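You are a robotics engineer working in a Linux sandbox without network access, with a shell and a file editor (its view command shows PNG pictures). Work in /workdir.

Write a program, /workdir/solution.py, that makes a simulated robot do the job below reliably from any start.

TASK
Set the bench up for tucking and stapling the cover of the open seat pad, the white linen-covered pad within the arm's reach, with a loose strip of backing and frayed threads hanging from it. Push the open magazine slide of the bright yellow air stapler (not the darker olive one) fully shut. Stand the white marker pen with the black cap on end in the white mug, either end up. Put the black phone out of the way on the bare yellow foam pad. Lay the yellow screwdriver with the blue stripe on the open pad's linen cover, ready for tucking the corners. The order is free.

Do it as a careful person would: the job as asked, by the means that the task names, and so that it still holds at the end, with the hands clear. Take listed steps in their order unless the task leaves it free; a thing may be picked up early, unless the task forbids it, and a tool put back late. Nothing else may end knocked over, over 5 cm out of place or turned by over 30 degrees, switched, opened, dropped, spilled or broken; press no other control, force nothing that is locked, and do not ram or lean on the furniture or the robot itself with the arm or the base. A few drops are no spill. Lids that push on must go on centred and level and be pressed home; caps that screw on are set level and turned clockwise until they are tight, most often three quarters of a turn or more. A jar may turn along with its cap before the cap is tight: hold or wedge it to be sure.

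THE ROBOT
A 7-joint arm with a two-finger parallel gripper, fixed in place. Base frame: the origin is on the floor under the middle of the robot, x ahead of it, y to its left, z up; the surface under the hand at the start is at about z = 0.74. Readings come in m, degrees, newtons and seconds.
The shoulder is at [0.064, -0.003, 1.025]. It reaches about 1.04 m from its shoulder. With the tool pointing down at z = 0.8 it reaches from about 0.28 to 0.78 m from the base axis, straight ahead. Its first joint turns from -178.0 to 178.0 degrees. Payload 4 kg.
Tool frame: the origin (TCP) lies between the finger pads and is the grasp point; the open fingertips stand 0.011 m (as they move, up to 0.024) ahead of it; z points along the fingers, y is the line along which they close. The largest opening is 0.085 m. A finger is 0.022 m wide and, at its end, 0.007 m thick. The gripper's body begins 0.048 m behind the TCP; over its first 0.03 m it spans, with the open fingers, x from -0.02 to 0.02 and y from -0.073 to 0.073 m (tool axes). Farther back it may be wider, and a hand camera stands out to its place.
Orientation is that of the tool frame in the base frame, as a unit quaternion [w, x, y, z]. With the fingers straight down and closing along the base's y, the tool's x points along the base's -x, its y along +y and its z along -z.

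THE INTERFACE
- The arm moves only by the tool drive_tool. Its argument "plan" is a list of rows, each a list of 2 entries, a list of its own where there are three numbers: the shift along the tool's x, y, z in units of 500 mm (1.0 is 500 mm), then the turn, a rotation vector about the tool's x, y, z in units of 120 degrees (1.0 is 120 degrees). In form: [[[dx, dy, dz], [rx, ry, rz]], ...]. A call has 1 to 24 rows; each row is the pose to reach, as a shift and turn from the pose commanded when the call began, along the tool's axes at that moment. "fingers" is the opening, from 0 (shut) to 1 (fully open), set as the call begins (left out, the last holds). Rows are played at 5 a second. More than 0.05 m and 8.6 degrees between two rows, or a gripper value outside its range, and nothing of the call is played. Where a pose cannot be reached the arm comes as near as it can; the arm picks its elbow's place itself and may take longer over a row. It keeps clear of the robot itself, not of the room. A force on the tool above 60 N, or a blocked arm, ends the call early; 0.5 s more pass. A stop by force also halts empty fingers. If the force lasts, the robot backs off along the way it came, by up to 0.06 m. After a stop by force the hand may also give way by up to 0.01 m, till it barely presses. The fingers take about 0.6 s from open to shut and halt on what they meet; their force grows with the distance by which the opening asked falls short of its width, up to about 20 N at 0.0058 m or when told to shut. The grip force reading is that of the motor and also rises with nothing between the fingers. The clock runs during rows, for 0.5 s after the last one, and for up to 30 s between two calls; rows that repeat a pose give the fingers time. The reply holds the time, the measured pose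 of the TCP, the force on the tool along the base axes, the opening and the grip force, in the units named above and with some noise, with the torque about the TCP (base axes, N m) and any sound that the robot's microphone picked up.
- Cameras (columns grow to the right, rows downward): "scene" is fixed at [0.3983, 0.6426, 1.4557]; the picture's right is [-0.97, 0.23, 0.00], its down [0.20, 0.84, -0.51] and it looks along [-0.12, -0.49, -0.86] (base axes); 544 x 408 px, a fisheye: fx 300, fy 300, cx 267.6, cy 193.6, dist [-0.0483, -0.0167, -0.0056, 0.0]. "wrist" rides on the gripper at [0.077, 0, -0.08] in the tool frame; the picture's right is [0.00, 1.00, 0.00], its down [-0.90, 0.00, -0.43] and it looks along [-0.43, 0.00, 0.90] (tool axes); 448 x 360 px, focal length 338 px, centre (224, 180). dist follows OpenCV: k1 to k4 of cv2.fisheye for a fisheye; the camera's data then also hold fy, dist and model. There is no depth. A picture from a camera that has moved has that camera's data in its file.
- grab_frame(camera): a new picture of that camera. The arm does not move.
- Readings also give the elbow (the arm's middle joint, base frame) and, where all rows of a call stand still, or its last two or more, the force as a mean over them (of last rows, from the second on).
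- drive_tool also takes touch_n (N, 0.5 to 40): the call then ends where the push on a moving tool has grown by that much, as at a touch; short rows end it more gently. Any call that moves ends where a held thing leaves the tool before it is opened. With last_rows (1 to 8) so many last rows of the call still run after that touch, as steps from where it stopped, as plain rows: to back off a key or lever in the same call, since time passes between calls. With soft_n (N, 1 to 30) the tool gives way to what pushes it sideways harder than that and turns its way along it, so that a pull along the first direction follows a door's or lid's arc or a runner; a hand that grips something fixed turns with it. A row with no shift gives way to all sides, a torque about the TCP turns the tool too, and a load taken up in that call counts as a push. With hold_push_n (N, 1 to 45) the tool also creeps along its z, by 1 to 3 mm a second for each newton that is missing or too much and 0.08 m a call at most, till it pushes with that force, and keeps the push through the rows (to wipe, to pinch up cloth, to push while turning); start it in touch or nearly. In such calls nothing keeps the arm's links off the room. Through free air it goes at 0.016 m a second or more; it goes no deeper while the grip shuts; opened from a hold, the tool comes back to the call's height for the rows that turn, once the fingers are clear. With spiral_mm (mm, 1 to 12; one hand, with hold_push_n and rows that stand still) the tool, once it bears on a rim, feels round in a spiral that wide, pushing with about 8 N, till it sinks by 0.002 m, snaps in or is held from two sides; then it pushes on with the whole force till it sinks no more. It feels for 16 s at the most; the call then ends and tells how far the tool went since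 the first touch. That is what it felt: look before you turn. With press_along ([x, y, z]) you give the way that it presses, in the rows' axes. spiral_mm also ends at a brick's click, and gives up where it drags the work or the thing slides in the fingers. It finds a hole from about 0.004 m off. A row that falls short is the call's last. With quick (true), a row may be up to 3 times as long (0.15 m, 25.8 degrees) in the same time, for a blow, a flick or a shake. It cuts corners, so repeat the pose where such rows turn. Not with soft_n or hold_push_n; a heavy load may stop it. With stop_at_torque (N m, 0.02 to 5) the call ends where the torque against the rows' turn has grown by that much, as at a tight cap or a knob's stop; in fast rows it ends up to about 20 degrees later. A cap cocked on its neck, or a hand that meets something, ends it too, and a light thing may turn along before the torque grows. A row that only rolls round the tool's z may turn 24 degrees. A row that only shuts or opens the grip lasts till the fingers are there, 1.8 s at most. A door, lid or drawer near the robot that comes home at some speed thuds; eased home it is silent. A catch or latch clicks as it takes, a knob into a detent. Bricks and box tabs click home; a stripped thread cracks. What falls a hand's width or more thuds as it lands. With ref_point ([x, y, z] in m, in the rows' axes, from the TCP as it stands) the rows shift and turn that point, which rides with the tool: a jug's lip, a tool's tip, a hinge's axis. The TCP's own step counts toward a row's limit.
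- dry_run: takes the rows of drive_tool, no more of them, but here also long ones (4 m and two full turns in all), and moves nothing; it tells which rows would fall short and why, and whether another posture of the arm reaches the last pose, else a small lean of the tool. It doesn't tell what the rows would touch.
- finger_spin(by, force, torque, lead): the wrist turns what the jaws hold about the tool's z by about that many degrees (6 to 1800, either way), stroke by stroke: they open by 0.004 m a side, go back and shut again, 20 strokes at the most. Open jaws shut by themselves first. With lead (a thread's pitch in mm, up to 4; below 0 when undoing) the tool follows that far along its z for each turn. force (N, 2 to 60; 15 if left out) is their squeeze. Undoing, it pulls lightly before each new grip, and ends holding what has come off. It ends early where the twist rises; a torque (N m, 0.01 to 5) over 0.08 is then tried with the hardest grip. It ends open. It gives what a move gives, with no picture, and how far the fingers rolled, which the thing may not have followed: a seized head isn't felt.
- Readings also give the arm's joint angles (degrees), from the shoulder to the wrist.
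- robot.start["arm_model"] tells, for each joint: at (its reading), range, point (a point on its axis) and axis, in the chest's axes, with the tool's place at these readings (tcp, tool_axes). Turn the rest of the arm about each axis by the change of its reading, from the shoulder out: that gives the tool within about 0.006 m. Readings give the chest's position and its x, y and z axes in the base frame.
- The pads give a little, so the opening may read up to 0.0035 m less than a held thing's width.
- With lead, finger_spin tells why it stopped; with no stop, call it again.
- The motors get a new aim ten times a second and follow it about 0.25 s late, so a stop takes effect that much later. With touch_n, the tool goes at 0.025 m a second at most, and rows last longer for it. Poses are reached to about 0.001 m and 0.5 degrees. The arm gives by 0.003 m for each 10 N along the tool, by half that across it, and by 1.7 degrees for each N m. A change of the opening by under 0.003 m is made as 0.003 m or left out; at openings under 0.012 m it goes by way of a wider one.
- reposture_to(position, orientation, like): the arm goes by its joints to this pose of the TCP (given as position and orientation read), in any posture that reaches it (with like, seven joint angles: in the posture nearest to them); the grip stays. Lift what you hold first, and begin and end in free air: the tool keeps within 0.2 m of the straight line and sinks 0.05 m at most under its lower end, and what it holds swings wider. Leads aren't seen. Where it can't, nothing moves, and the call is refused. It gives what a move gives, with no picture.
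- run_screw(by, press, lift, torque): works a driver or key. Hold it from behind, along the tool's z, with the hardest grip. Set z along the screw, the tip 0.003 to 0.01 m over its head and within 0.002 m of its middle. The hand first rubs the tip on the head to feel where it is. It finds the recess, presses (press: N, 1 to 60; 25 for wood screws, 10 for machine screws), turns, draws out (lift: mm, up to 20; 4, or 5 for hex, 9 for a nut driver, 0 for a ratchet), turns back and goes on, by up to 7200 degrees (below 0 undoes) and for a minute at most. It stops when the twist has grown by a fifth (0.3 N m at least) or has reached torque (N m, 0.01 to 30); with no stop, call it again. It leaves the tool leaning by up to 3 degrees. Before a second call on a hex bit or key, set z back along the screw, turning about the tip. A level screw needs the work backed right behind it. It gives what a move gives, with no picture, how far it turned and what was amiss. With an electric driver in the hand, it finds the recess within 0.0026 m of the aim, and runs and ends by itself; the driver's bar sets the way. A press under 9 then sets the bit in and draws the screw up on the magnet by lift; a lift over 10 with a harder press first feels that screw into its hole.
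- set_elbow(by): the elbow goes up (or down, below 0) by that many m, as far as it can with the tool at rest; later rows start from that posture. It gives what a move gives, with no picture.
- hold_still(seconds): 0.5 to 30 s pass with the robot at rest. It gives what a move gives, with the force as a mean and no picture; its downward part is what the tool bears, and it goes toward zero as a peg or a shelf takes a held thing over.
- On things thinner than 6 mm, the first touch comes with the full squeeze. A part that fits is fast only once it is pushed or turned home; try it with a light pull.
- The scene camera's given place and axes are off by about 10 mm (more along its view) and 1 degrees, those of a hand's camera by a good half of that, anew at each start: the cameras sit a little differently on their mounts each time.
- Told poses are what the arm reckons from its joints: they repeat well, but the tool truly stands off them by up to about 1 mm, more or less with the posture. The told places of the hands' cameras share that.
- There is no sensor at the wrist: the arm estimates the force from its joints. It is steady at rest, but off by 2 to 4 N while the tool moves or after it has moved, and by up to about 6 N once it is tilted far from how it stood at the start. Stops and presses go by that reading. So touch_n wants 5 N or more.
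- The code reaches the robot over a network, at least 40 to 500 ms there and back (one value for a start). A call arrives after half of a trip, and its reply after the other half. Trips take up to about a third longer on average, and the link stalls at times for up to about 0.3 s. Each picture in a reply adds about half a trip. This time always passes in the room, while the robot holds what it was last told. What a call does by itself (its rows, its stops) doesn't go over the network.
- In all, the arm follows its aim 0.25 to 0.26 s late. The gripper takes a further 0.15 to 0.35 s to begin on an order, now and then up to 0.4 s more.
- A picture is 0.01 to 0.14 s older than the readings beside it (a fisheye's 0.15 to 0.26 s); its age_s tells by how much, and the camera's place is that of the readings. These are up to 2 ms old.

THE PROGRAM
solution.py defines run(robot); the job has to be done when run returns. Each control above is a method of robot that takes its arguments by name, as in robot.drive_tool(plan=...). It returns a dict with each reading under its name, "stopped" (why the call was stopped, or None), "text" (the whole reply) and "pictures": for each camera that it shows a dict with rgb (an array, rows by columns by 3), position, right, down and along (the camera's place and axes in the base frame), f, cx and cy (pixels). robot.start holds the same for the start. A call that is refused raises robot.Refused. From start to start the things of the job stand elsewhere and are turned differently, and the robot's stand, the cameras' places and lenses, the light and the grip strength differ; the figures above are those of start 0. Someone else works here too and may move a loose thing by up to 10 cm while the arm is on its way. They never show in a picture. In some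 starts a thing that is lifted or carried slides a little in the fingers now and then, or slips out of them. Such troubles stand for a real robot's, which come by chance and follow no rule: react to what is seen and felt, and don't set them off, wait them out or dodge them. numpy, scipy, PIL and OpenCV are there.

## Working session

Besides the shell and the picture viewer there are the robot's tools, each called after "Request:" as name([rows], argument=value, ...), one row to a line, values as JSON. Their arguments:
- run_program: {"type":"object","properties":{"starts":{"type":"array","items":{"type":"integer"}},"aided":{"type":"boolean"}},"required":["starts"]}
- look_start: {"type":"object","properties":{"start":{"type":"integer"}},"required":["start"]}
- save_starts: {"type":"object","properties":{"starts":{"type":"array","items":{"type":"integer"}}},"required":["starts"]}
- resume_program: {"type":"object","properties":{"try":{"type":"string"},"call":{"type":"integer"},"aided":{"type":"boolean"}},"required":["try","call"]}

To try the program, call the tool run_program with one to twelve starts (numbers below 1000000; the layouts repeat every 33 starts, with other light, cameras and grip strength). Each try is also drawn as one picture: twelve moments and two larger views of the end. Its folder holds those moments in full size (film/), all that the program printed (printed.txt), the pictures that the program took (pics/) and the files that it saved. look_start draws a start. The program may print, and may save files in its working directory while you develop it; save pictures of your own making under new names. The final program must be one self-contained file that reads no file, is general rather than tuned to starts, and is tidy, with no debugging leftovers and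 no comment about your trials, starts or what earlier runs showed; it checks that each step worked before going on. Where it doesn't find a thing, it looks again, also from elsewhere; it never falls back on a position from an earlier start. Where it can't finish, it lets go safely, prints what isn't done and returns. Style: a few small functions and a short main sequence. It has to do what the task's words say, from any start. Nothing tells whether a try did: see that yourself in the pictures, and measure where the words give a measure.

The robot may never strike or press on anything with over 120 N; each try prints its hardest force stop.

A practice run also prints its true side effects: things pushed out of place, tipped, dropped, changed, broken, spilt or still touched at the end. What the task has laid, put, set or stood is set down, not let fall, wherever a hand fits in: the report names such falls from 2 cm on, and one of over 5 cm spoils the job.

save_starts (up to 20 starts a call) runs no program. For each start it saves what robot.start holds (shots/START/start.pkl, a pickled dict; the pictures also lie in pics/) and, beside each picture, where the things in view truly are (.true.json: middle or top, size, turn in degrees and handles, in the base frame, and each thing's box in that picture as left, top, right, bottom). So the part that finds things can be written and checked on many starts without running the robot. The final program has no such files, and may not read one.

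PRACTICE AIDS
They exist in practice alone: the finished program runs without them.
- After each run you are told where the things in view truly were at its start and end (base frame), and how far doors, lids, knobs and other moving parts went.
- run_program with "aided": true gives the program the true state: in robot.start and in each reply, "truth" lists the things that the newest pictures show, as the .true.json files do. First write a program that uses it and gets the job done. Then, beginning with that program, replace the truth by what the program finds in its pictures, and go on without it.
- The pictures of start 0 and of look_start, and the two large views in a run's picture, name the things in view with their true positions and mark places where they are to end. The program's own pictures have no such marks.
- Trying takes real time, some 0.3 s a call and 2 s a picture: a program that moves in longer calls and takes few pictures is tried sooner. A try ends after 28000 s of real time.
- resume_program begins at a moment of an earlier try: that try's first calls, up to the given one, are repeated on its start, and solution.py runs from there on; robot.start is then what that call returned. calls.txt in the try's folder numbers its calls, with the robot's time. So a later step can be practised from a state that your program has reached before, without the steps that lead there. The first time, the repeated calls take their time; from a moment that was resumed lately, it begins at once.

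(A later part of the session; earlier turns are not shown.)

Request:
run_program(starts=[33,2,5,9,21], aided=true)

```text
start 33: the program ran to its end; ended at 397 s after 213 calls; force stops 0; side effects: none; picture: runs/010_start33/film.png
truly, at the start (base frame, m): yellow air stapler magazine slide middle [0.322, 0.297, 0.762], slid to 0.08 (shut 0.0, open 0.11); mobile phone middle [0.55, 0.173, 0.745], turned -149.0 degrees; foam of the bare seat pad top [0.764, 0.622, 0.796], turned -49.0 degrees; marker pen middle [0.662, 0.024, 0.749], turned -40.0 degrees; mug middle [0.779, 0.067, 0.787], turned -167.0 degrees; blue-striped screwdriver middle [0.42, 0.528, 0.755], turned -45.0 degrees; linen cover middle [-0.022, 0.754, 0.778], its own corners [[-0.335, 0.604, 0.743], [0.074, 0.461, 0.751], [0.269, 0.859, 0.742], [-0.108, 1.051, 0.742]], 83% lying open; yellow air stapler hose coupler middle [0.254, 0.339, 0.762], turned -45.0 degrees; yellow air stapler middle [0.356, 0.414, 0.762], turned -45.0 degrees; yellow air stapler trigger middle [0.391, 0.419, 0.762], turned to -0.0 degrees (shut 0.0, open 14.0)
truly, at the end (base frame, m): yellow air stapler magazine slide middle [0.322, 0.297, 0.762], slid to 0.08 (shut 0.0, open 0.11); mobile phone middle [0.524, 0.254, 0.745], turned -147.0 degrees; foam of the bare seat pad top [0.764, 0.622, 0.796], turned -49.0 degrees; marker pen middle [0.66, 0.022, 0.749], turned -37.0 degrees; mug middle [0.779, 0.067, 0.787], turned -167.0 degrees; blue-striped screwdriver middle [0.421, 0.528, 0.755], turned -45.0 degrees; linen cover middle [-0.022, 0.754, 0.778], its own corners [[-0.335, 0.604, 0.743], [0.074, 0.461, 0.751], [0.269, 0.859, 0.742], [-0.108, 1.051, 0.742]], 83% lying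 open; yellow air stapler trigger middle [0.391, 0.419, 0.762], turned to -0.0 degrees (shut 0.0, open 14.0); yellow air stapler hose coupler middle [0.254, 0.339, 0.762], turned -45.0 degrees; yellow air stapler middle [0.356, 0.414, 0.762], turned -45.0 degrees
truly, parts that move: yellow air stapler magazine slide slides from 0 (shut) to 110 (open) mm: 80 at the start, 80 to 80 on the way, 80 at the end; yellow air stapler trigger turns from 0 (shut) to 14 (open) degrees: -0 at the start, -0 to -0 on the way, -0 at the end
REP phone 40 16/0 LOST None 
MOVED phone [ 0.55   0.173 -1.03   0.74 ] [ 0.523  0.255 -0.995  0.74 ] tcp [0.516 0.227 0.858] x
REP phone 40 0/0 0/0 0/0 0/0 0/0 0/0 ok 
REP phone 40 -1/0 -1/0 0/0 -1/0 0/0 -1/0 ok 
REP phone 40 0/0 0/0 0/0 0/0 0/0 0/0 ok 
REP phone 40 0/0 0/0 1/0 -1/0 1/0 0/0 ok 
REP phone 40 0/0 -0/0 1/0 -0/0 1/0 -0/0 ok 
REP screwdriver 0 0/0 0/0 0/0 0/0 0/0 0/0 ok 
REP screwdriver 0 0/0 -1/0 -1/0 0/0 0/0 0/0 ok 
REP screwdriver 0 0/0 0/0 0/0 0/0 0/0 0/0 ok 
REP marker 30 0/4 -0/4 0/4 0/4 0/4 0/4 ok 
REP marker 30 -1/2 0/2 0/2 -1/2 0/2 -1/2 ok 
REP marker 30 0/3 -0/3 0/3 0/3 0/3 -0/3 ok

start 2: the program ran to its end; ended at 345 s after 221 calls; force stops 0; side effects: none; picture: runs/010_start2/film.png
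truly, at the start (base frame, m): yellow air stapler magazine slide middle [0.438, -0.118, 0.762], slid to 0.08 (shut 0.0, open 0.11); mobile phone middle [0.428, -0.29, 0.745], turned -89.0 degrees; foam of the bare seat pad top [0.98, -0.2, 0.796], turned -94.0 degrees; marker pen middle [0.496, -0.393, 0.749], turned -169.0 degrees; mug middle [0.635, -0.569, 0.787], turned -56.0 degrees; blue-striped screwdriver middle [0.557, 0.111, 0.755], turned 174.0 degrees; linen cover middle [0.517, 0.449, 0.778], its own corners [[0.19, 0.564, 0.743], [0.378, 0.173, 0.751], [0.798, 0.317, 0.742], [0.667, 0.719, 0.742]], 83% lying open; yellow air stapler hose coupler middle [0.419, -0.04, 0.762], turned -90.0 degrees; yellow air stapler middle [0.544, -0.059, 0.762], turned -90.0 degrees; yellow air stapler trigger middle [0.573, -0.08, 0.762], turned to -0.0 degrees (shut 0.0, open 14.0)
truly, at the end (base frame, m): yellow air stapler magazine slide middle [0.438, -0.118, 0.762], slid to 0.08 (shut 0.0, open 0.11); mobile phone middle [0.428, -0.291, 0.745], turned -89.0 degrees; foam of the bare seat pad top [0.98, -0.2, 0.796], turned -94.0 degrees; marker pen middle [0.497, -0.39, 0.749], turned -169.0 degrees; mug middle [0.635, -0.569, 0.787], turned -56.0 degrees; blue-striped screwdriver middle [0.557, 0.111, 0.755], turned 174.0 degrees; linen cover middle [0.517, 0.449, 0.778], its own corners [[0.19, 0.564, 0.743], [0.378, 0.173, 0.751], [0.798, 0.317, 0.742], [0.667, 0.719, 0.742]], 83% lying open; yellow air stapler hose coupler middle [0.419, -0.04, 0.762], turned -90.0 degrees; yellow air stapler middle [0.544, -0.059, 0.762], turned -90.0 degrees
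truly, parts that move: yellow air stapler magazine slide slides from 0 (shut) to 110 (open) mm: 80 at the start, 80 to 80 on the way, 80 at the end; yellow air stapler trigger turns from 0 (shut) to 14 (open) degrees: -0 at the start, -0 to -0 on the way, -0 at the end
REP phone 35 -1/0 -1/1 0/0 0/0 1/1 0/0 ok 
REP phone 35 0/0 0/0 0/0 0/0 0/0 -1/0 ok 
REP phone 35 0/0 0/0 0/0 0/0 0/0 0/0 ok 
REP phone 35 0/0 0/0 0/0 0/0 1/0 0/0 ok 
REP phone 35 0/0 0/0 0/0 -1/0 0/0 0/0 ok 
REP phone 35 1/0 0/0 1/0 0/0 0/0 0/0 ok 
REP screwdriver 0 0/0 0/0 1/0 0/0 1/0 1/0 ok 
REP screwdriver 0 0/0 0/0 0/0 0/0 1/0 0/0 ok 
REP screwdriver 0 0/0 -1/0 0/0 -1/0 0/0 0/0 ok 
REP marker 30 0/1 0/1 1/1 0/1 0/1 0/1 ok 
REP marker 30 0/1 -0/1 0/1 -0/1 1/1 -0/1 ok 
REP marker 30 0/1 0/1 -0/1 0/1 0/1 0/1 ok

start 5: the program ran to its end; ended at 359 s after 217 calls; force stops 0; side effects: none; picture: runs/010_start5/film.png
truly, at the start (base frame, m): yellow air stapler magazine slide middle [0.438, 0.082, 0.762], slid to 0.08 (shut 0.0, open 0.11); mobile phone middle [0.457, -0.027, 0.745], turned 89.0 degrees; foam of the bare seat pad top [0.98, 0.0, 0.796], turned -94.0 degrees; marker pen middle [0.394, -0.388, 0.749], turned -78.0 degrees; mug middle [0.551, -0.256, 0.787], turned 94.0 degrees; blue-striped screwdriver middle [0.736, 0.302, 0.755], turned 6.0 degrees; linen cover middle [0.517, 0.649, 0.778], its own corners [[0.19, 0.764, 0.743], [0.378, 0.373, 0.751], [0.798, 0.517, 0.742], [0.667, 0.919, 0.742]], 83% lying open; yellow air stapler hose coupler middle [0.419, 0.16, 0.762], turned -90.0 degrees; yellow air stapler trigger middle [0.573, 0.12, 0.762], turned to -0.0 degrees (shut 0.0, open 14.0); yellow air stapler middle [0.545, 0.141, 0.762], turned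 -90.0 degrees; loose thread middle [0.667, 0.024, 0.741]
truly, at the end (base frame, m): yellow air stapler magazine slide middle [0.438, 0.082, 0.762], slid to 0.08 (shut 0.0, open 0.11); foam of the bare seat pad top [0.98, 0.0, 0.796], turned -94.0 degrees; marker pen middle [0.39, -0.388, 0.749], turned -76.0 degrees; mug middle [0.551, -0.256, 0.787], turned 94.0 degrees; blue-striped screwdriver middle [0.736, 0.306, 0.755], turned 7.0 degrees; linen cover middle [0.517, 0.649, 0.778], its own corners [[0.19, 0.764, 0.743], [0.378, 0.373, 0.751], [0.798, 0.517, 0.742], [0.667, 0.919, 0.742]], 83% lying open
truly, parts that move: yellow air stapler magazine slide slides from 0 (shut) to 110 (open) mm: 80 at the start, 80 to 80 on the way, 80 at the end; yellow air stapler trigger turns from 0 (shut) to 14 (open) degrees: -0 at the start, -0 to -0 on the way, -0 at the end
REP phone 35 0/0 0/0 0/0 0/0 -0/0 0/0 ok 
REP phone 35 0/0 -1/0 0/0 0/0 0/1 0/0 ok 
REP phone 35 -1/0 -1/0 0/0 0/0 0/0 -1/0 ok 
REP phone 35 0/0 0/0 7/0 7/0 8/0 7/0 ok 
REP phone 35 0/0 0/0 0/0 0/0 1/0 0/0 ok 
REP phone 35 0/0 0/0 1/0 0/0 1/0 0/0 ok 
REP screwdriver 10 -0/0 0/0 -0/0 0/0 -0/0 0/0 ok 
REP screwdriver 10 0/0 0/0 -1/0 -1/0 0/0 0/0 ok 
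REP screwdriver 10 0/0 0/0 1/0 0/0 -2/3 -1/3 ok 
REP marker 30 -1/3 0/3 -1/3 0/3 0/3 0/3 ok 
REP marker 30 30/0 LOST stopped in row 4: the held thing left the tool; th 
REP marker 30 -1/3 0/3 2/3 1/3 1/3 1/3 ok

start 9: the program ran to its end; ended at 392 s after 221 calls; force stops 0; side effects: none; picture: runs/010_start9/film.png
truly, at the start (base frame, m): yellow air stapler magazine slide middle [0.438, -0.068, 0.762], slid to 0.08 (shut 0.0, open 0.11); mobile phone middle [0.497, -0.229, 0.745], turned -91.0 degrees; foam of the bare seat pad top [0.98, -0.15, 0.796], turned -94.0 degrees; marker pen middle [0.442, -0.522, 0.749], turned 8.0 degrees; mug middle [0.567, -0.407, 0.787], turned -169.0 degrees; blue-striped screwdriver middle [0.589, 0.161, 0.755], turned -172.0 degrees; linen cover middle [0.517, 0.499, 0.778], its own corners [[0.19, 0.614, 0.743], [0.378, 0.223, 0.751], [0.798, 0.367, 0.742], [0.667, 0.769, 0.742]], 83% lying open
truly, at the end (base frame, m): yellow air stapler magazine slide middle [0.438, -0.068, 0.762], slid to 0.08 (shut 0.0, open 0.11); mobile phone middle [0.499, -0.231, 0.745], turned -91.0 degrees; foam of the bare seat pad top [0.98, -0.15, 0.796], turned -94.0 degrees; marker pen middle [0.444, -0.526, 0.749], turned 11.0 degrees; mug middle [0.567, -0.407, 0.787], turned -169.0 degrees; blue-striped screwdriver middle [0.59, 0.16, 0.755], turned -171.0 degrees; linen cover middle [0.517, 0.499, 0.778], its own corners [[0.19, 0.614, 0.743], [0.378, 0.223, 0.751], [0.798, 0.367, 0.742], [0.667, 0.769, 0.742]], 83% lying open
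truly, parts that move: yellow air stapler magazine slide slides from 0 (shut) to 110 (open) mm: 80 at the start, 80 to 80 on the way, 80 at the end; yellow air stapler trigger turns from 0 (shut) to 14 (open) degrees: -0 at the start, -0 to -0 on the way, -0 at the end
REP phone 30 1/0 0/0 0/0 1/0 0/0 0/0 ok 
REP phone 30 0/0 -0/0 -0/0 -0/0 -0/0 -0/0 ok 
REP phone 30 -0/0 -1/0 -1/0 -0/0 -0/0 -0/0 ok 
REP phone 30 0/0 -0/0 -0/0 -0/0 -0/0 -0/0 ok 
REP phone 30 0/0 -0/0 -0/0 -0/0 -0/0 -0/0 ok 
REP phone 30 -0/0 -1/0 -1/0 -0/0 0/0 -1/0 ok 
REP screwdriver 0 0/0 0/0 0/0 0/0 1/0 0/0 ok 
REP screwdriver 0 0/0 1/0 1/0 1/0 1/0 0/0 ok 
REP screwdriver 0 0/0 0/0 1/0 0/0 0/0 0/0 ok 
REP marker 30 0/3 0/3 0/3 0/3 0/3 0/3 ok 
REP marker 30 -0/3 -0/3 0/3 -0/3 0/3 1/3 ok 
REP marker 30 0/4 0/4 0/4 0/4 0/4 -1/4 ok

start 21: the program ran to its end; ended at 304 s after 217 calls; force stops 0; side effects: none; picture: runs/010_start21/film.png
truly, at the start (base frame, m): yellow air stapler magazine slide middle [0.438, -0.068, 0.762], slid to 0.08 (shut 0.0, open 0.11); mobile phone middle [0.552, -0.197, 0.745], turned -110.0 degrees; foam of the bare seat pad top [0.98, -0.15, 0.796], turned -94.0 degrees; marker pen middle [0.51, -0.446, 0.749], turned -154.0 degrees; mug middle [0.579, -0.337, 0.787], turned -169.0 degrees; blue-striped screwdriver middle [0.475, 0.129, 0.755], turned -175.0 degrees; linen cover middle [0.517, 0.499, 0.778], its own corners [[0.19, 0.614, 0.743], [0.378, 0.223, 0.751], [0.798, 0.367, 0.742], [0.667, 0.769, 0.742]], 83% lying open; yellow air stapler hose coupler middle [0.419, 0.01, 0.762], turned -90.0 degrees; yellow air stapler middle [0.545, -0.009, 0.762], turned -90.0 degrees; backing strip middle [0.288, 0.424, 0.718], its own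 corners [[0.207, 0.59, 0.681], [0.32, 0.242, 0.681], [0.368, 0.258, 0.753], [0.255, 0.606, 0.753]], 60% lying open; yellow air stapler trigger middle [0.573, -0.03, 0.762], turned to -0.0 degrees (shut 0.0, open 14.0)
truly, at the end (base frame, m): yellow air stapler magazine slide middle [0.438, -0.068, 0.762], slid to 0.08 (shut 0.0, open 0.11); mobile phone middle [0.552, -0.201, 0.745], turned -110.0 degrees; foam of the bare seat pad top [0.98, -0.15, 0.796], turned -94.0 degrees; marker pen middle [0.509, -0.446, 0.749], turned -154.0 degrees; mug middle [0.579, -0.337, 0.787], turned -169.0 degrees; blue-striped screwdriver middle [0.476, 0.127, 0.755], turned -175.0 degrees; linen cover middle [0.517, 0.499, 0.778], its own corners [[0.19, 0.614, 0.743], [0.378, 0.223, 0.751], [0.798, 0.367, 0.742], [0.667, 0.769, 0.742]], 83% lying open; staple strip middle [0.7, -0.79, 0.745], turned -78.0 degrees
truly, parts that move: yellow air stapler magazine slide slides from 0 (shut) to 110 (open) mm: 80 at the start, 80 to 80 on the way, 80 at the end; yellow air stapler trigger turns from 0 (shut) to 14 (open) degrees: -0 at the start, -0 to -0 on the way, -0 at the end
REP phone 30 0/0 0/0 5/0 5/0 5/0 6/0 ok 
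REP phone 30 0/0 0/0 0/0 -0/0 1/0 0/0 ok 
REP phone 30 0/0 0/0 1/0 1/0 1/0 1/0 ok 
REP phone 30 0/0 0/0 0/0 0/0 0/0 0/0 ok 
REP phone 30 29/0 LOST stopped in row 4: the held thing left the tool; th 
REP phone 30 0/0 0/0 0/0 0/0 0/0 -1/0 ok 
REP screwdriver 0 -1/0 -1/0 0/0 -1/0 0/0 -3/4 ok 
REP screwdriver 0 0/0 0/0 1/0 0/0 1/0 -1/0 ok 
REP screwdriver 0 0/0 -3/4 -2/4 -3/4 -2/4 -3/4 ok 
REP marker 30 0/0 -0/0 0/0 -0/0 0/0 -0/0 ok 
REP marker 30 2/5 2/5 2/4 3/5 3/5 3/5 ok 
REP marker 30 -1/0 0/0 0/0 0/0 -1/0 0/0 ok
```

```bash
cd /workdir && ls && ls src dev runs | head -100 && cat src/10_head.py
```

```text
dev
pics
runs
shots
solution.py
src
start0
viz
dev:
base.py
handviz.py
lib.py
mont.py
planall.py
sheet.py
shots.py
truth.py
vis.py

runs:
002_start1
004_start1
005_start1
006_start20
007_start1
008_start0
008_start1
008_start15
009_start0
009_start15
010_start2
010_start21
010_start33
010_start5
010_start9

src:
10_head.py
20_arm.py
40_plan.py
aided.py
aided_jobs.py
dev.py
"""Sets the upholstery bench up: shuts the stapler's magazine, lays the screwdriver on the
linen pad, puts the phone on the foam pad and stands the marker in the mug.

Lengths are in metres and angles in radians, in the robot's base frame.
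"""
import itertools
from collections import namedtuple

import cv2
import numpy as np
from scipy import ndimage
from scipy.optimize import least_squares, minimize
from scipy.spatial.transform import Rotation

BENCH_Z = 0.74
TRAVEL_Z = 0.98
FULL_OPENING = 0.085
STAND_OFF = 0.11
UP = np.array([0.0, 0.0, 1.0])
rad = np.radians

# Outlines in each thing's own frame (u along it, v to its left), as rounded blocks:
# (u, v, half length, half width, corner radius, height).
SHAPES = {
    "stapler": [(0.076, 0.030, 0.033, 0.051, 0.008, 0.044), (-0.014, 0.020, 0.070, 0.020, 0.010, 0.042),
                (0.003, -0.053, 0.098, 0.013, 0.002, 0.034), (0.087, -0.050, 0.014, 0.033, 0.002, 0.036),
                (-0.067, -0.020, 0.013, 0.025, 0.002, 0.034), (-0.160, 0.018, 0.080, 0.013, 0.010, 0.036)],
    "slide": [(0.045, -0.008, 0.045, 0.004, 0.001, 0.032), (0.000, 0.004, 0.010, 0.016, 0.001, 0.032)],
    "screwdriver": [(-0.070, 0.0, 0.062, 0.015, 0.008, 0.030), (0.062, 0.0, 0.070, 0.004, 0.002, 0.019)],
    "phone": [(0.0, 0.0, 0.076, 0.040, 0.012, 0.010)],
    "marker": [(0.0, 0.0, 0.0675, 0.009, 0.003, 0.018)],
    "mug": [(0.0, 0.0, 0.039, 0.039, 0.039, 0.095), (0.055, 0.0, 0.022, 0.008, 0.006, 0.088)],
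    "foam": [(0.0, 0.0, 0.226, 0.226, 0.050, 0.056)],
    "linen": [(0.0, 0.0, 0.226, 0.226, 0.040, 0.058)],
}
MUG_RADIUS, MUG_HEIGHT, MUG_FLOOR = 0.039, 0.095, 0.007
MARKER_HALF = 0.0675
SLIDE_SHUT_U, SLIDE_V, SLIDE_HEIGHT = -0.102, -0.054, 0.022

# How each loose thing is gripped: its width there, the opening for the approach, the
# fingertips' height over the bench, and the places along it that may be taken.
Grip = namedtuple("Grip", "width opening tip_height places")
GRIPS = {
    "screwdriver": Grip(0.030, 0.048, 0.004, (-0.052, -0.066, -0.082, -0.098)),
    "phone": Grip(0.080, FULL_OPENING, 0.001, (0.0, -0.008, 0.008)),
    "marker": Grip(0.018, 0.038, 0.0015, (-0.043, 0.043)),
}


# ---------------------------------------------------------------- geometry

def turn(axis, angle):
    return cv2.Rodrigues(np.asarray(axis, float) * angle)[0]


def rotvec(matrix):
    return Rotation.from_matrix(matrix).as_rotvec()


def heading(angle):
    return np.array([np.cos(angle), np.sin(angle), 0.0])


def wrap(angle):
    return (angle + np.pi) % (2 * np.pi) - np.pi


def tool_axes(azimuth, tilt=0.0, lean=0.0):
    """Fingers down, tilted towards the azimuth, with the camera on that side; lean tips them sideways."""
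    return turn(UP, azimuth) @ turn((1, 0, 0), lean) @ turn((0, 1, 0), -tilt) @ np.diag([1.0, -1.0, -1.0])


class Pose(namedtuple("Pose", "p R")):
    """Place and axes of the tool."""

    def shifted(self, by):
        return Pose(self.p + by, self.R)

    def backed(self, distance):
        return self.shifted(-distance * self.R[:, 2])

    def to_base(self, points):
        return points @ self.R.T + self.p

    def to_tool(self, points):
        return (points - self.p) @ self.R

    def gap(self, other):
        return np.linalg.norm(other.p - self.p), np.linalg.norm(rotvec(self.R.T @ other.R))

    def steps_to(self, other, step, twist=rad(7)):
        distance, angle = self.gap(other)
        count = max(1, int(np.ceil(max(distance / step, angle / twist))))
        spin = rotvec(self.R.T @ other.R)
        return [Pose(self.p + (other.p - self.p) * k, self.R @ turn(spin, k))
                for k in np.arange(1, count + 1) / count]


class Spot(namedtuple("Spot", "x y yaw z", defaults=(BENCH_Z,))):
    """Where a thing lies: its middle, its heading and the height of its underside."""

    def at(self, u=0.0, v=0.0, height=0.0):
        u, v, height = (a[..., None] for a in np.broadcast_arrays(u, v, height))
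        return (np.array([self.x, self.y, self.z]) + u * heading(self.yaw)
                + v * heading(self.yaw + np.pi / 2) + height * UP)

    def own(self, points):
        offset = points - self.at()
        return offset @ heading(self.yaw), offset @ heading(self.yaw + np.pi / 2)

    def distance(self, other):
        return np.hypot(self.x - other.x, self.y - other.y)


def block_distance(u, v, block):
    """Signed distance from a rounded block's outline, seen from above."""
    bu, bv, half_u, half_v, radius = block[:5]
    du, dv = np.abs(u - bu) - half_u + radius, np.abs(v - bv) - half_v + radius
    return np.hypot(np.maximum(du, 0), np.maximum(dv, 0)) + np.minimum(np.maximum(du, dv), 0) - radius


def clearance(points, things, skip=()):
    """Least distance from the points to the things on the bench; negative inside them."""
    least = 1.0
    for name, spot in things.items():
        if name not in skip:
            u, v = spot.own(points)
            for block in SHAPES[name]:
                side, above = block_distance(u, v, block), points[:, 2] - spot.z - block[5]
                outside = np.hypot(np.maximum(side, 0), np.maximum(above, 0))
                least = min(least, (outside + np.minimum(np.maximum(side, above), 0)).min())
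    return least


def box_points(low, high, step):
    grid = np.meshgrid(*(np.linspace(a, b, int(np.ceil((b - a) / step)) + 1) for a, b in zip(low, high)))
    return np.stack(grid, -1).reshape(-1, 3)


def thing_points(name, spot):
    """Points that fill a thing's underside and top."""
    local = np.vstack([box_points((u - a, v - b, 0), (u + a, v + b, h), 0.03) for u, v, a, b, _, h in SHAPES[name]])
    return spot.at(*local.T)


def fingertip(opening):
    """How far the fingertips stand ahead of the TCP; they move on an arc."""
    return np.sqrt(0.0568 ** 2 - (opening / 2 - 0.0054) ** 2) - 0.032


def finger_points(opening):
    half, tip = opening / 2, fingertip(opening)
    one = np.vstack([box_points((-0.011, half, tip - 0.018), (0.011, half + 0.007, tip), 0.008),
                     box_points((-0.011, half, tip - 0.038), (0.011, half + 0.013, tip - 0.022), 0.012),
                     box_points((-0.019, half, -0.078), (0.019, half + 0.030, tip - 0.044), 0.015)])
    return np.vstack([one, one * (1, -1, 1)])


def body_points():
    ring = np.array([heading(a) for a in np.linspace(0, 2 * np.pi, 12, endpoint=False)])
    barrel = [ring * (0.038 if z > -0.22 else 0.048) + z * UP for z in np.arange(-0.078, -0.36, -0.025)]
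    return np.vstack(barrel + [box_points((-0.02, -0.04, -0.078), (0.02, 0.04, -0.048), 0.02),
                               box_points((-0.058, -0.018, -0.11), (-0.035, 0.018, -0.068), 0.02),
                               box_points((0.058, -0.015, -0.105), (0.098, 0.015, -0.068), 0.02),
                               box_points((0.04, -0.047, -0.16), (0.078, 0.047, -0.118), 0.025)])


BODY = body_points()


def hand_points(opening):
    return np.vstack([finger_points(opening), BODY])
```

```bash
cd /workdir && cat src/20_arm.py
```

```text
# ---------------------------------------------------------------- the arm

def measured_pose(reading):
    w, x, y, z = reading["orientation"]
    return Pose(np.array(reading["position"], float), Rotation.from_quat([x, y, z, w]).as_matrix())


class Kinematics:
    """The arm's model, for choosing poses and postures before moving."""

    def __init__(self, start):
        model, chest = start["arm_model"], np.array(start["chest axes"])
        self.rest, self.rest_pose = rad(model["at"]), measured_pose(start)
        self.low, self.high = (rad(model["range"]) + rad([5, -5])).T
        self.points = np.array(model["point"]) @ chest + start["chest position"]
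        self.axes = np.array(model["axis"]) @ chest
        self.axes /= np.linalg.norm(self.axes, axis=1, keepdims=True)
        self.shoulder = np.array([*self.points[0, :2], self.points[1, 2]])
        chain = [self.points[1], self.points[3], self.points[5], self.rest_pose.p]
        self.upper, self.fore, self.hand = np.linalg.norm(np.diff(chain, axis=0), axis=1)

    def forward(self, joints):
        R, shift, points, axes = np.eye(3), np.zeros(3), [], []
        for point, axis, angle in zip(self.points, self.axes, joints - self.rest):
            points.append(R @ point + shift)
            axes.append(R @ axis)
            step = turn(axis, angle)
            shift, R = shift + R @ (point - step @ point), R @ step
        return Pose(R @ self.rest_pose.p + shift, R @ self.rest_pose.R), np.array(points), np.array(axes)

    def stretch(self, p, R):
        """Distance from the shoulder to the wrist, as a share of the straight arm."""
        return np.linalg.norm(p - self.hand * R[:, 2] - self.shoulder, axis=-1) / (self.upper + self.fore)

    def strain(self, p, R):
        """0 at a comfortable reach, 1 at the limit."""
        stretch = self.stretch(p, R)
        return np.maximum(np.maximum(stretch - 0.92, 0) / 0.068, np.maximum(0.48 - stretch, 0) / 0.11)

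    def raised(self, pose, height=TRAVEL_Z):
        """The pose brought up to a height, drawn in or out as far as the reach demands."""
        if height <= pose.p[2]:
            return pose
        raised = pose.shifted((height - pose.p[2]) * UP)
        outward = (raised.backed(self.hand).p - self.shoulder) * (1, 1, 0)
        outward /= np.linalg.norm(outward)
        options = (raised.shifted(shift * outward) for shift in sorted(np.arange(-0.2, 0.2, 0.01), key=abs))
        return next((option for option in options if self.strain(*option) < 0.9), raised)

    def solve(self, pose, joints):
        for _ in range(30):
            now, points, axes = self.forward(joints)
            error = np.r_[pose.p - now.p, 0.3 * rotvec(pose.R @ now.R.T)]
            if np.linalg.norm(error) < 1e-3:
                return joints
            jacobian = np.r_[np.cross(axes, now.p - points).T, 0.3 * axes.T]
            step = jacobian.T @ np.linalg.solve(jacobian @ jacobian.T + 1e-4 * np.eye(6), error)
            joints = np.clip(joints + step * min(1, 0.3 / np.abs(step).max()), self.low, self.high)
        return None

    def postures(self, pose):
        """Elbow-up postures that reach the pose, the least twisted first."""
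        if self.strain(*pose) > 1:
            return []
        wrist = pose.backed(self.hand).p - self.shoulder
        a, b, c = self.upper, self.fore, np.linalg.norm(wrist)
        pitch = np.arccos(wrist[2] / c) - np.arccos((a * a + c * c - b * b) / (2 * a * c))
        bend = np.arccos((c * c - a * a - b * b) / (2 * a * b))
        joints = np.array([np.arctan2(wrist[1], wrist[0]), pitch, 0, bend, 0, 0, 0])
        straight, _, axes = self.forward(joints)
        frame = np.c_[np.cross(axes[5], axes[4]), axes[5], axes[4]]
        first, middle, last = Rotation.from_matrix(frame.T @ pose.R @ straight.R.T @ frame).as_euler("ZYZ")
        last *= np.sign(axes[4] @ axes[6])
        seeds = [(first, middle, last), (wrap(first + np.pi), -middle, wrap(last + np.pi))]
        found = [self.solve(pose, np.clip(np.r_[joints[:4], seed], self.low, self.high)) for seed in seeds]
        return sorted((q for q in found if q is not None and abs(q[2]) < rad(45)), key=self.twist)

    @staticmethod
    def twist(joints):
        return np.sum((joints[[2, 4, 6]] / rad([90, 150, 170])) ** 2)

    def follow(self, joints, poses):
        """The posture after moving through the poses, or None where a joint would run out."""
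        for pose in poses:
            before = joints
            joints = self.solve(pose, joints) if self.strain(*pose) <= 1 else None
            if joints is None or abs(joints[2]) > rad(70) or np.abs(joints - before).max() > rad(60):
                return None
        return joints


class Trouble(Exception):
    """A step did not go as planned; the job is taken up again from a new look."""


class Arm:
    """Motions of the arm and gripper, keeping track of the commanded pose."""

    def __init__(self, robot):
        self.robot, self.reading = robot, robot.start
        self.model = Kinematics(robot.start)
        self.pose = measured_pose(robot.start)

    @property
    def opening(self):
        return self.reading["gripper_width"]

    @property
    def joints(self):
        return rad(self.reading["joint angles"])

    def rows(self, poses):
        return [[(self.pose.to_tool(p) / 0.5).tolist(), (rotvec(self.pose.R.T @ R) / rad(120)).tolist()]
                for p, R in poses]

    def note(self, reading, aim):
        """Takes in a reply and tells whether the tool got to its aim."""
        self.reading = reading
        distance, angle = aim.gap(measured_pose(reading))
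        arrived = not reading["stopped"] and distance < 0.005 and angle < rad(2.5)
        self.pose = aim if arrived else measured_pose(reading)
        debug_move(reading, arrived, distance, angle)  # DEV
        return arrived

    def drive(self, poses, **options):
        for first in range(0, len(poses), 20):
            part = poses[first:first + 20]
            if not self.note(self.robot.drive_tool(plan=self.rows(part), **options), part[-1]):
                return False
        return True

    def line(self, pose, step=0.03, **options):
        return self.drive(self.pose.steps_to(pose, step), **options)

    def go(self, pose, step=0.03):
        if not self.line(pose, step):
            raise Trouble("the arm was stopped on its way")

    def can_follow(self, poses):
        stride = int(np.ceil(len(poses) / 23))
        reply = self.robot.dry_run(plan=self.rows(poses[::-stride][::-1]))
        debug("dry", reply["text"][:200])  # DEV
        return not reply.get("would fall short")

    def set_opening(self, opening):
        self.drive([self.pose] * 5, fingers=float(np.clip(opening / FULL_OPENING, 0, 1)))

    def reposture(self, pose, joints, splits=3):
        """Goes to a pose by the joints; a way that the robot refuses is tried in halves."""
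        x, y, z, w = Rotation.from_matrix(pose.R).as_quat().tolist()
        try:
            reply = self.robot.reposture_to(position=pose.p.tolist(), orientation=[w, x, y, z],
                                            like=np.degrees(joints).tolist())
        except self.robot.Refused as refusal:
            debug("REFUSED", splits, pose.p.round(3), np.degrees(joints).round(), refusal)  # DEV
            if not splits:
                raise Trouble(f"no way to a pose ({refusal})")
            halfway = (self.joints + joints) / 2
            middle = self.model.forward(halfway)[0]
            raised = self.model.raised(middle, min(self.pose.p[2], pose.p[2]))
            like = self.model.follow(halfway, middle.steps_to(raised, 0.03))
            self.reposture(raised, halfway if like is None else like, splits - 1)
            return self.reposture(pose, joints, splits - 1)
        if not self.note(reply, pose) and self.pose.gap(pose)[0] > 0.02:
            raise Trouble("the arm was stopped on its way")

    def rise(self, height=TRAVEL_Z):
        if self.pose.p[2] < height - 0.005:
            self.line(self.model.raised(self.pose, height))

    def travel(self, pose, joints=None, height=TRAVEL_Z):
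        """Takes the hand to a pose by way of travelling height."""
        if joints is None:
            joints = next(iter(self.model.postures(pose)), None)
        if joints is None:
            raise Trouble("a pose is out of reach")
        if self.pose.gap(pose)[0] < 0.02 and np.abs(joints - self.joints).max() < rad(40):
            return self.go(pose)
        above = self.model.raised(pose, height)
        like = self.model.follow(joints, pose.steps_to(above, 0.03))
        self.rise(height)
        self.reposture(above, joints if like is None else like)
        if above.gap(pose)[0] > 0.001:
            self.go(pose)

    def carry(self, pose, joints, load, things):
        """Takes the hand and its load to a pose, low over the bench where the arm can."""
        route = carry_route(self.model, self.pose, self.joints, pose, joints, load, things)
        if not (route and self.can_follow(route)):
            debug("CARRY BY REPOSTURE", bool(route))  # DEV
            self.travel(pose, joints, TRAVEL_Z + 0.05)
        elif not self.drive(route):
            raise Trouble("the arm was stopped on its way")

    def lower_until_touch(self, depth):
        """Lowers the tool until it meets something; a touch counts once it is felt twice at one height."""
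        bottom, felt = self.pose.shifted(-depth * UP), None
        for _ in range(5):
            if self.line(bottom, 0.004, touch_n=6):
                return False
            height = self.pose.p[2]
            if felt is not None and abs(height - felt) < 0.002:
                return True
            felt = height
            self.line(Pose(np.r_[bottom.p[:2], height + 0.006], bottom.R), 0.004)
        return not self.line(bottom, 0.004, touch_n=8)
```

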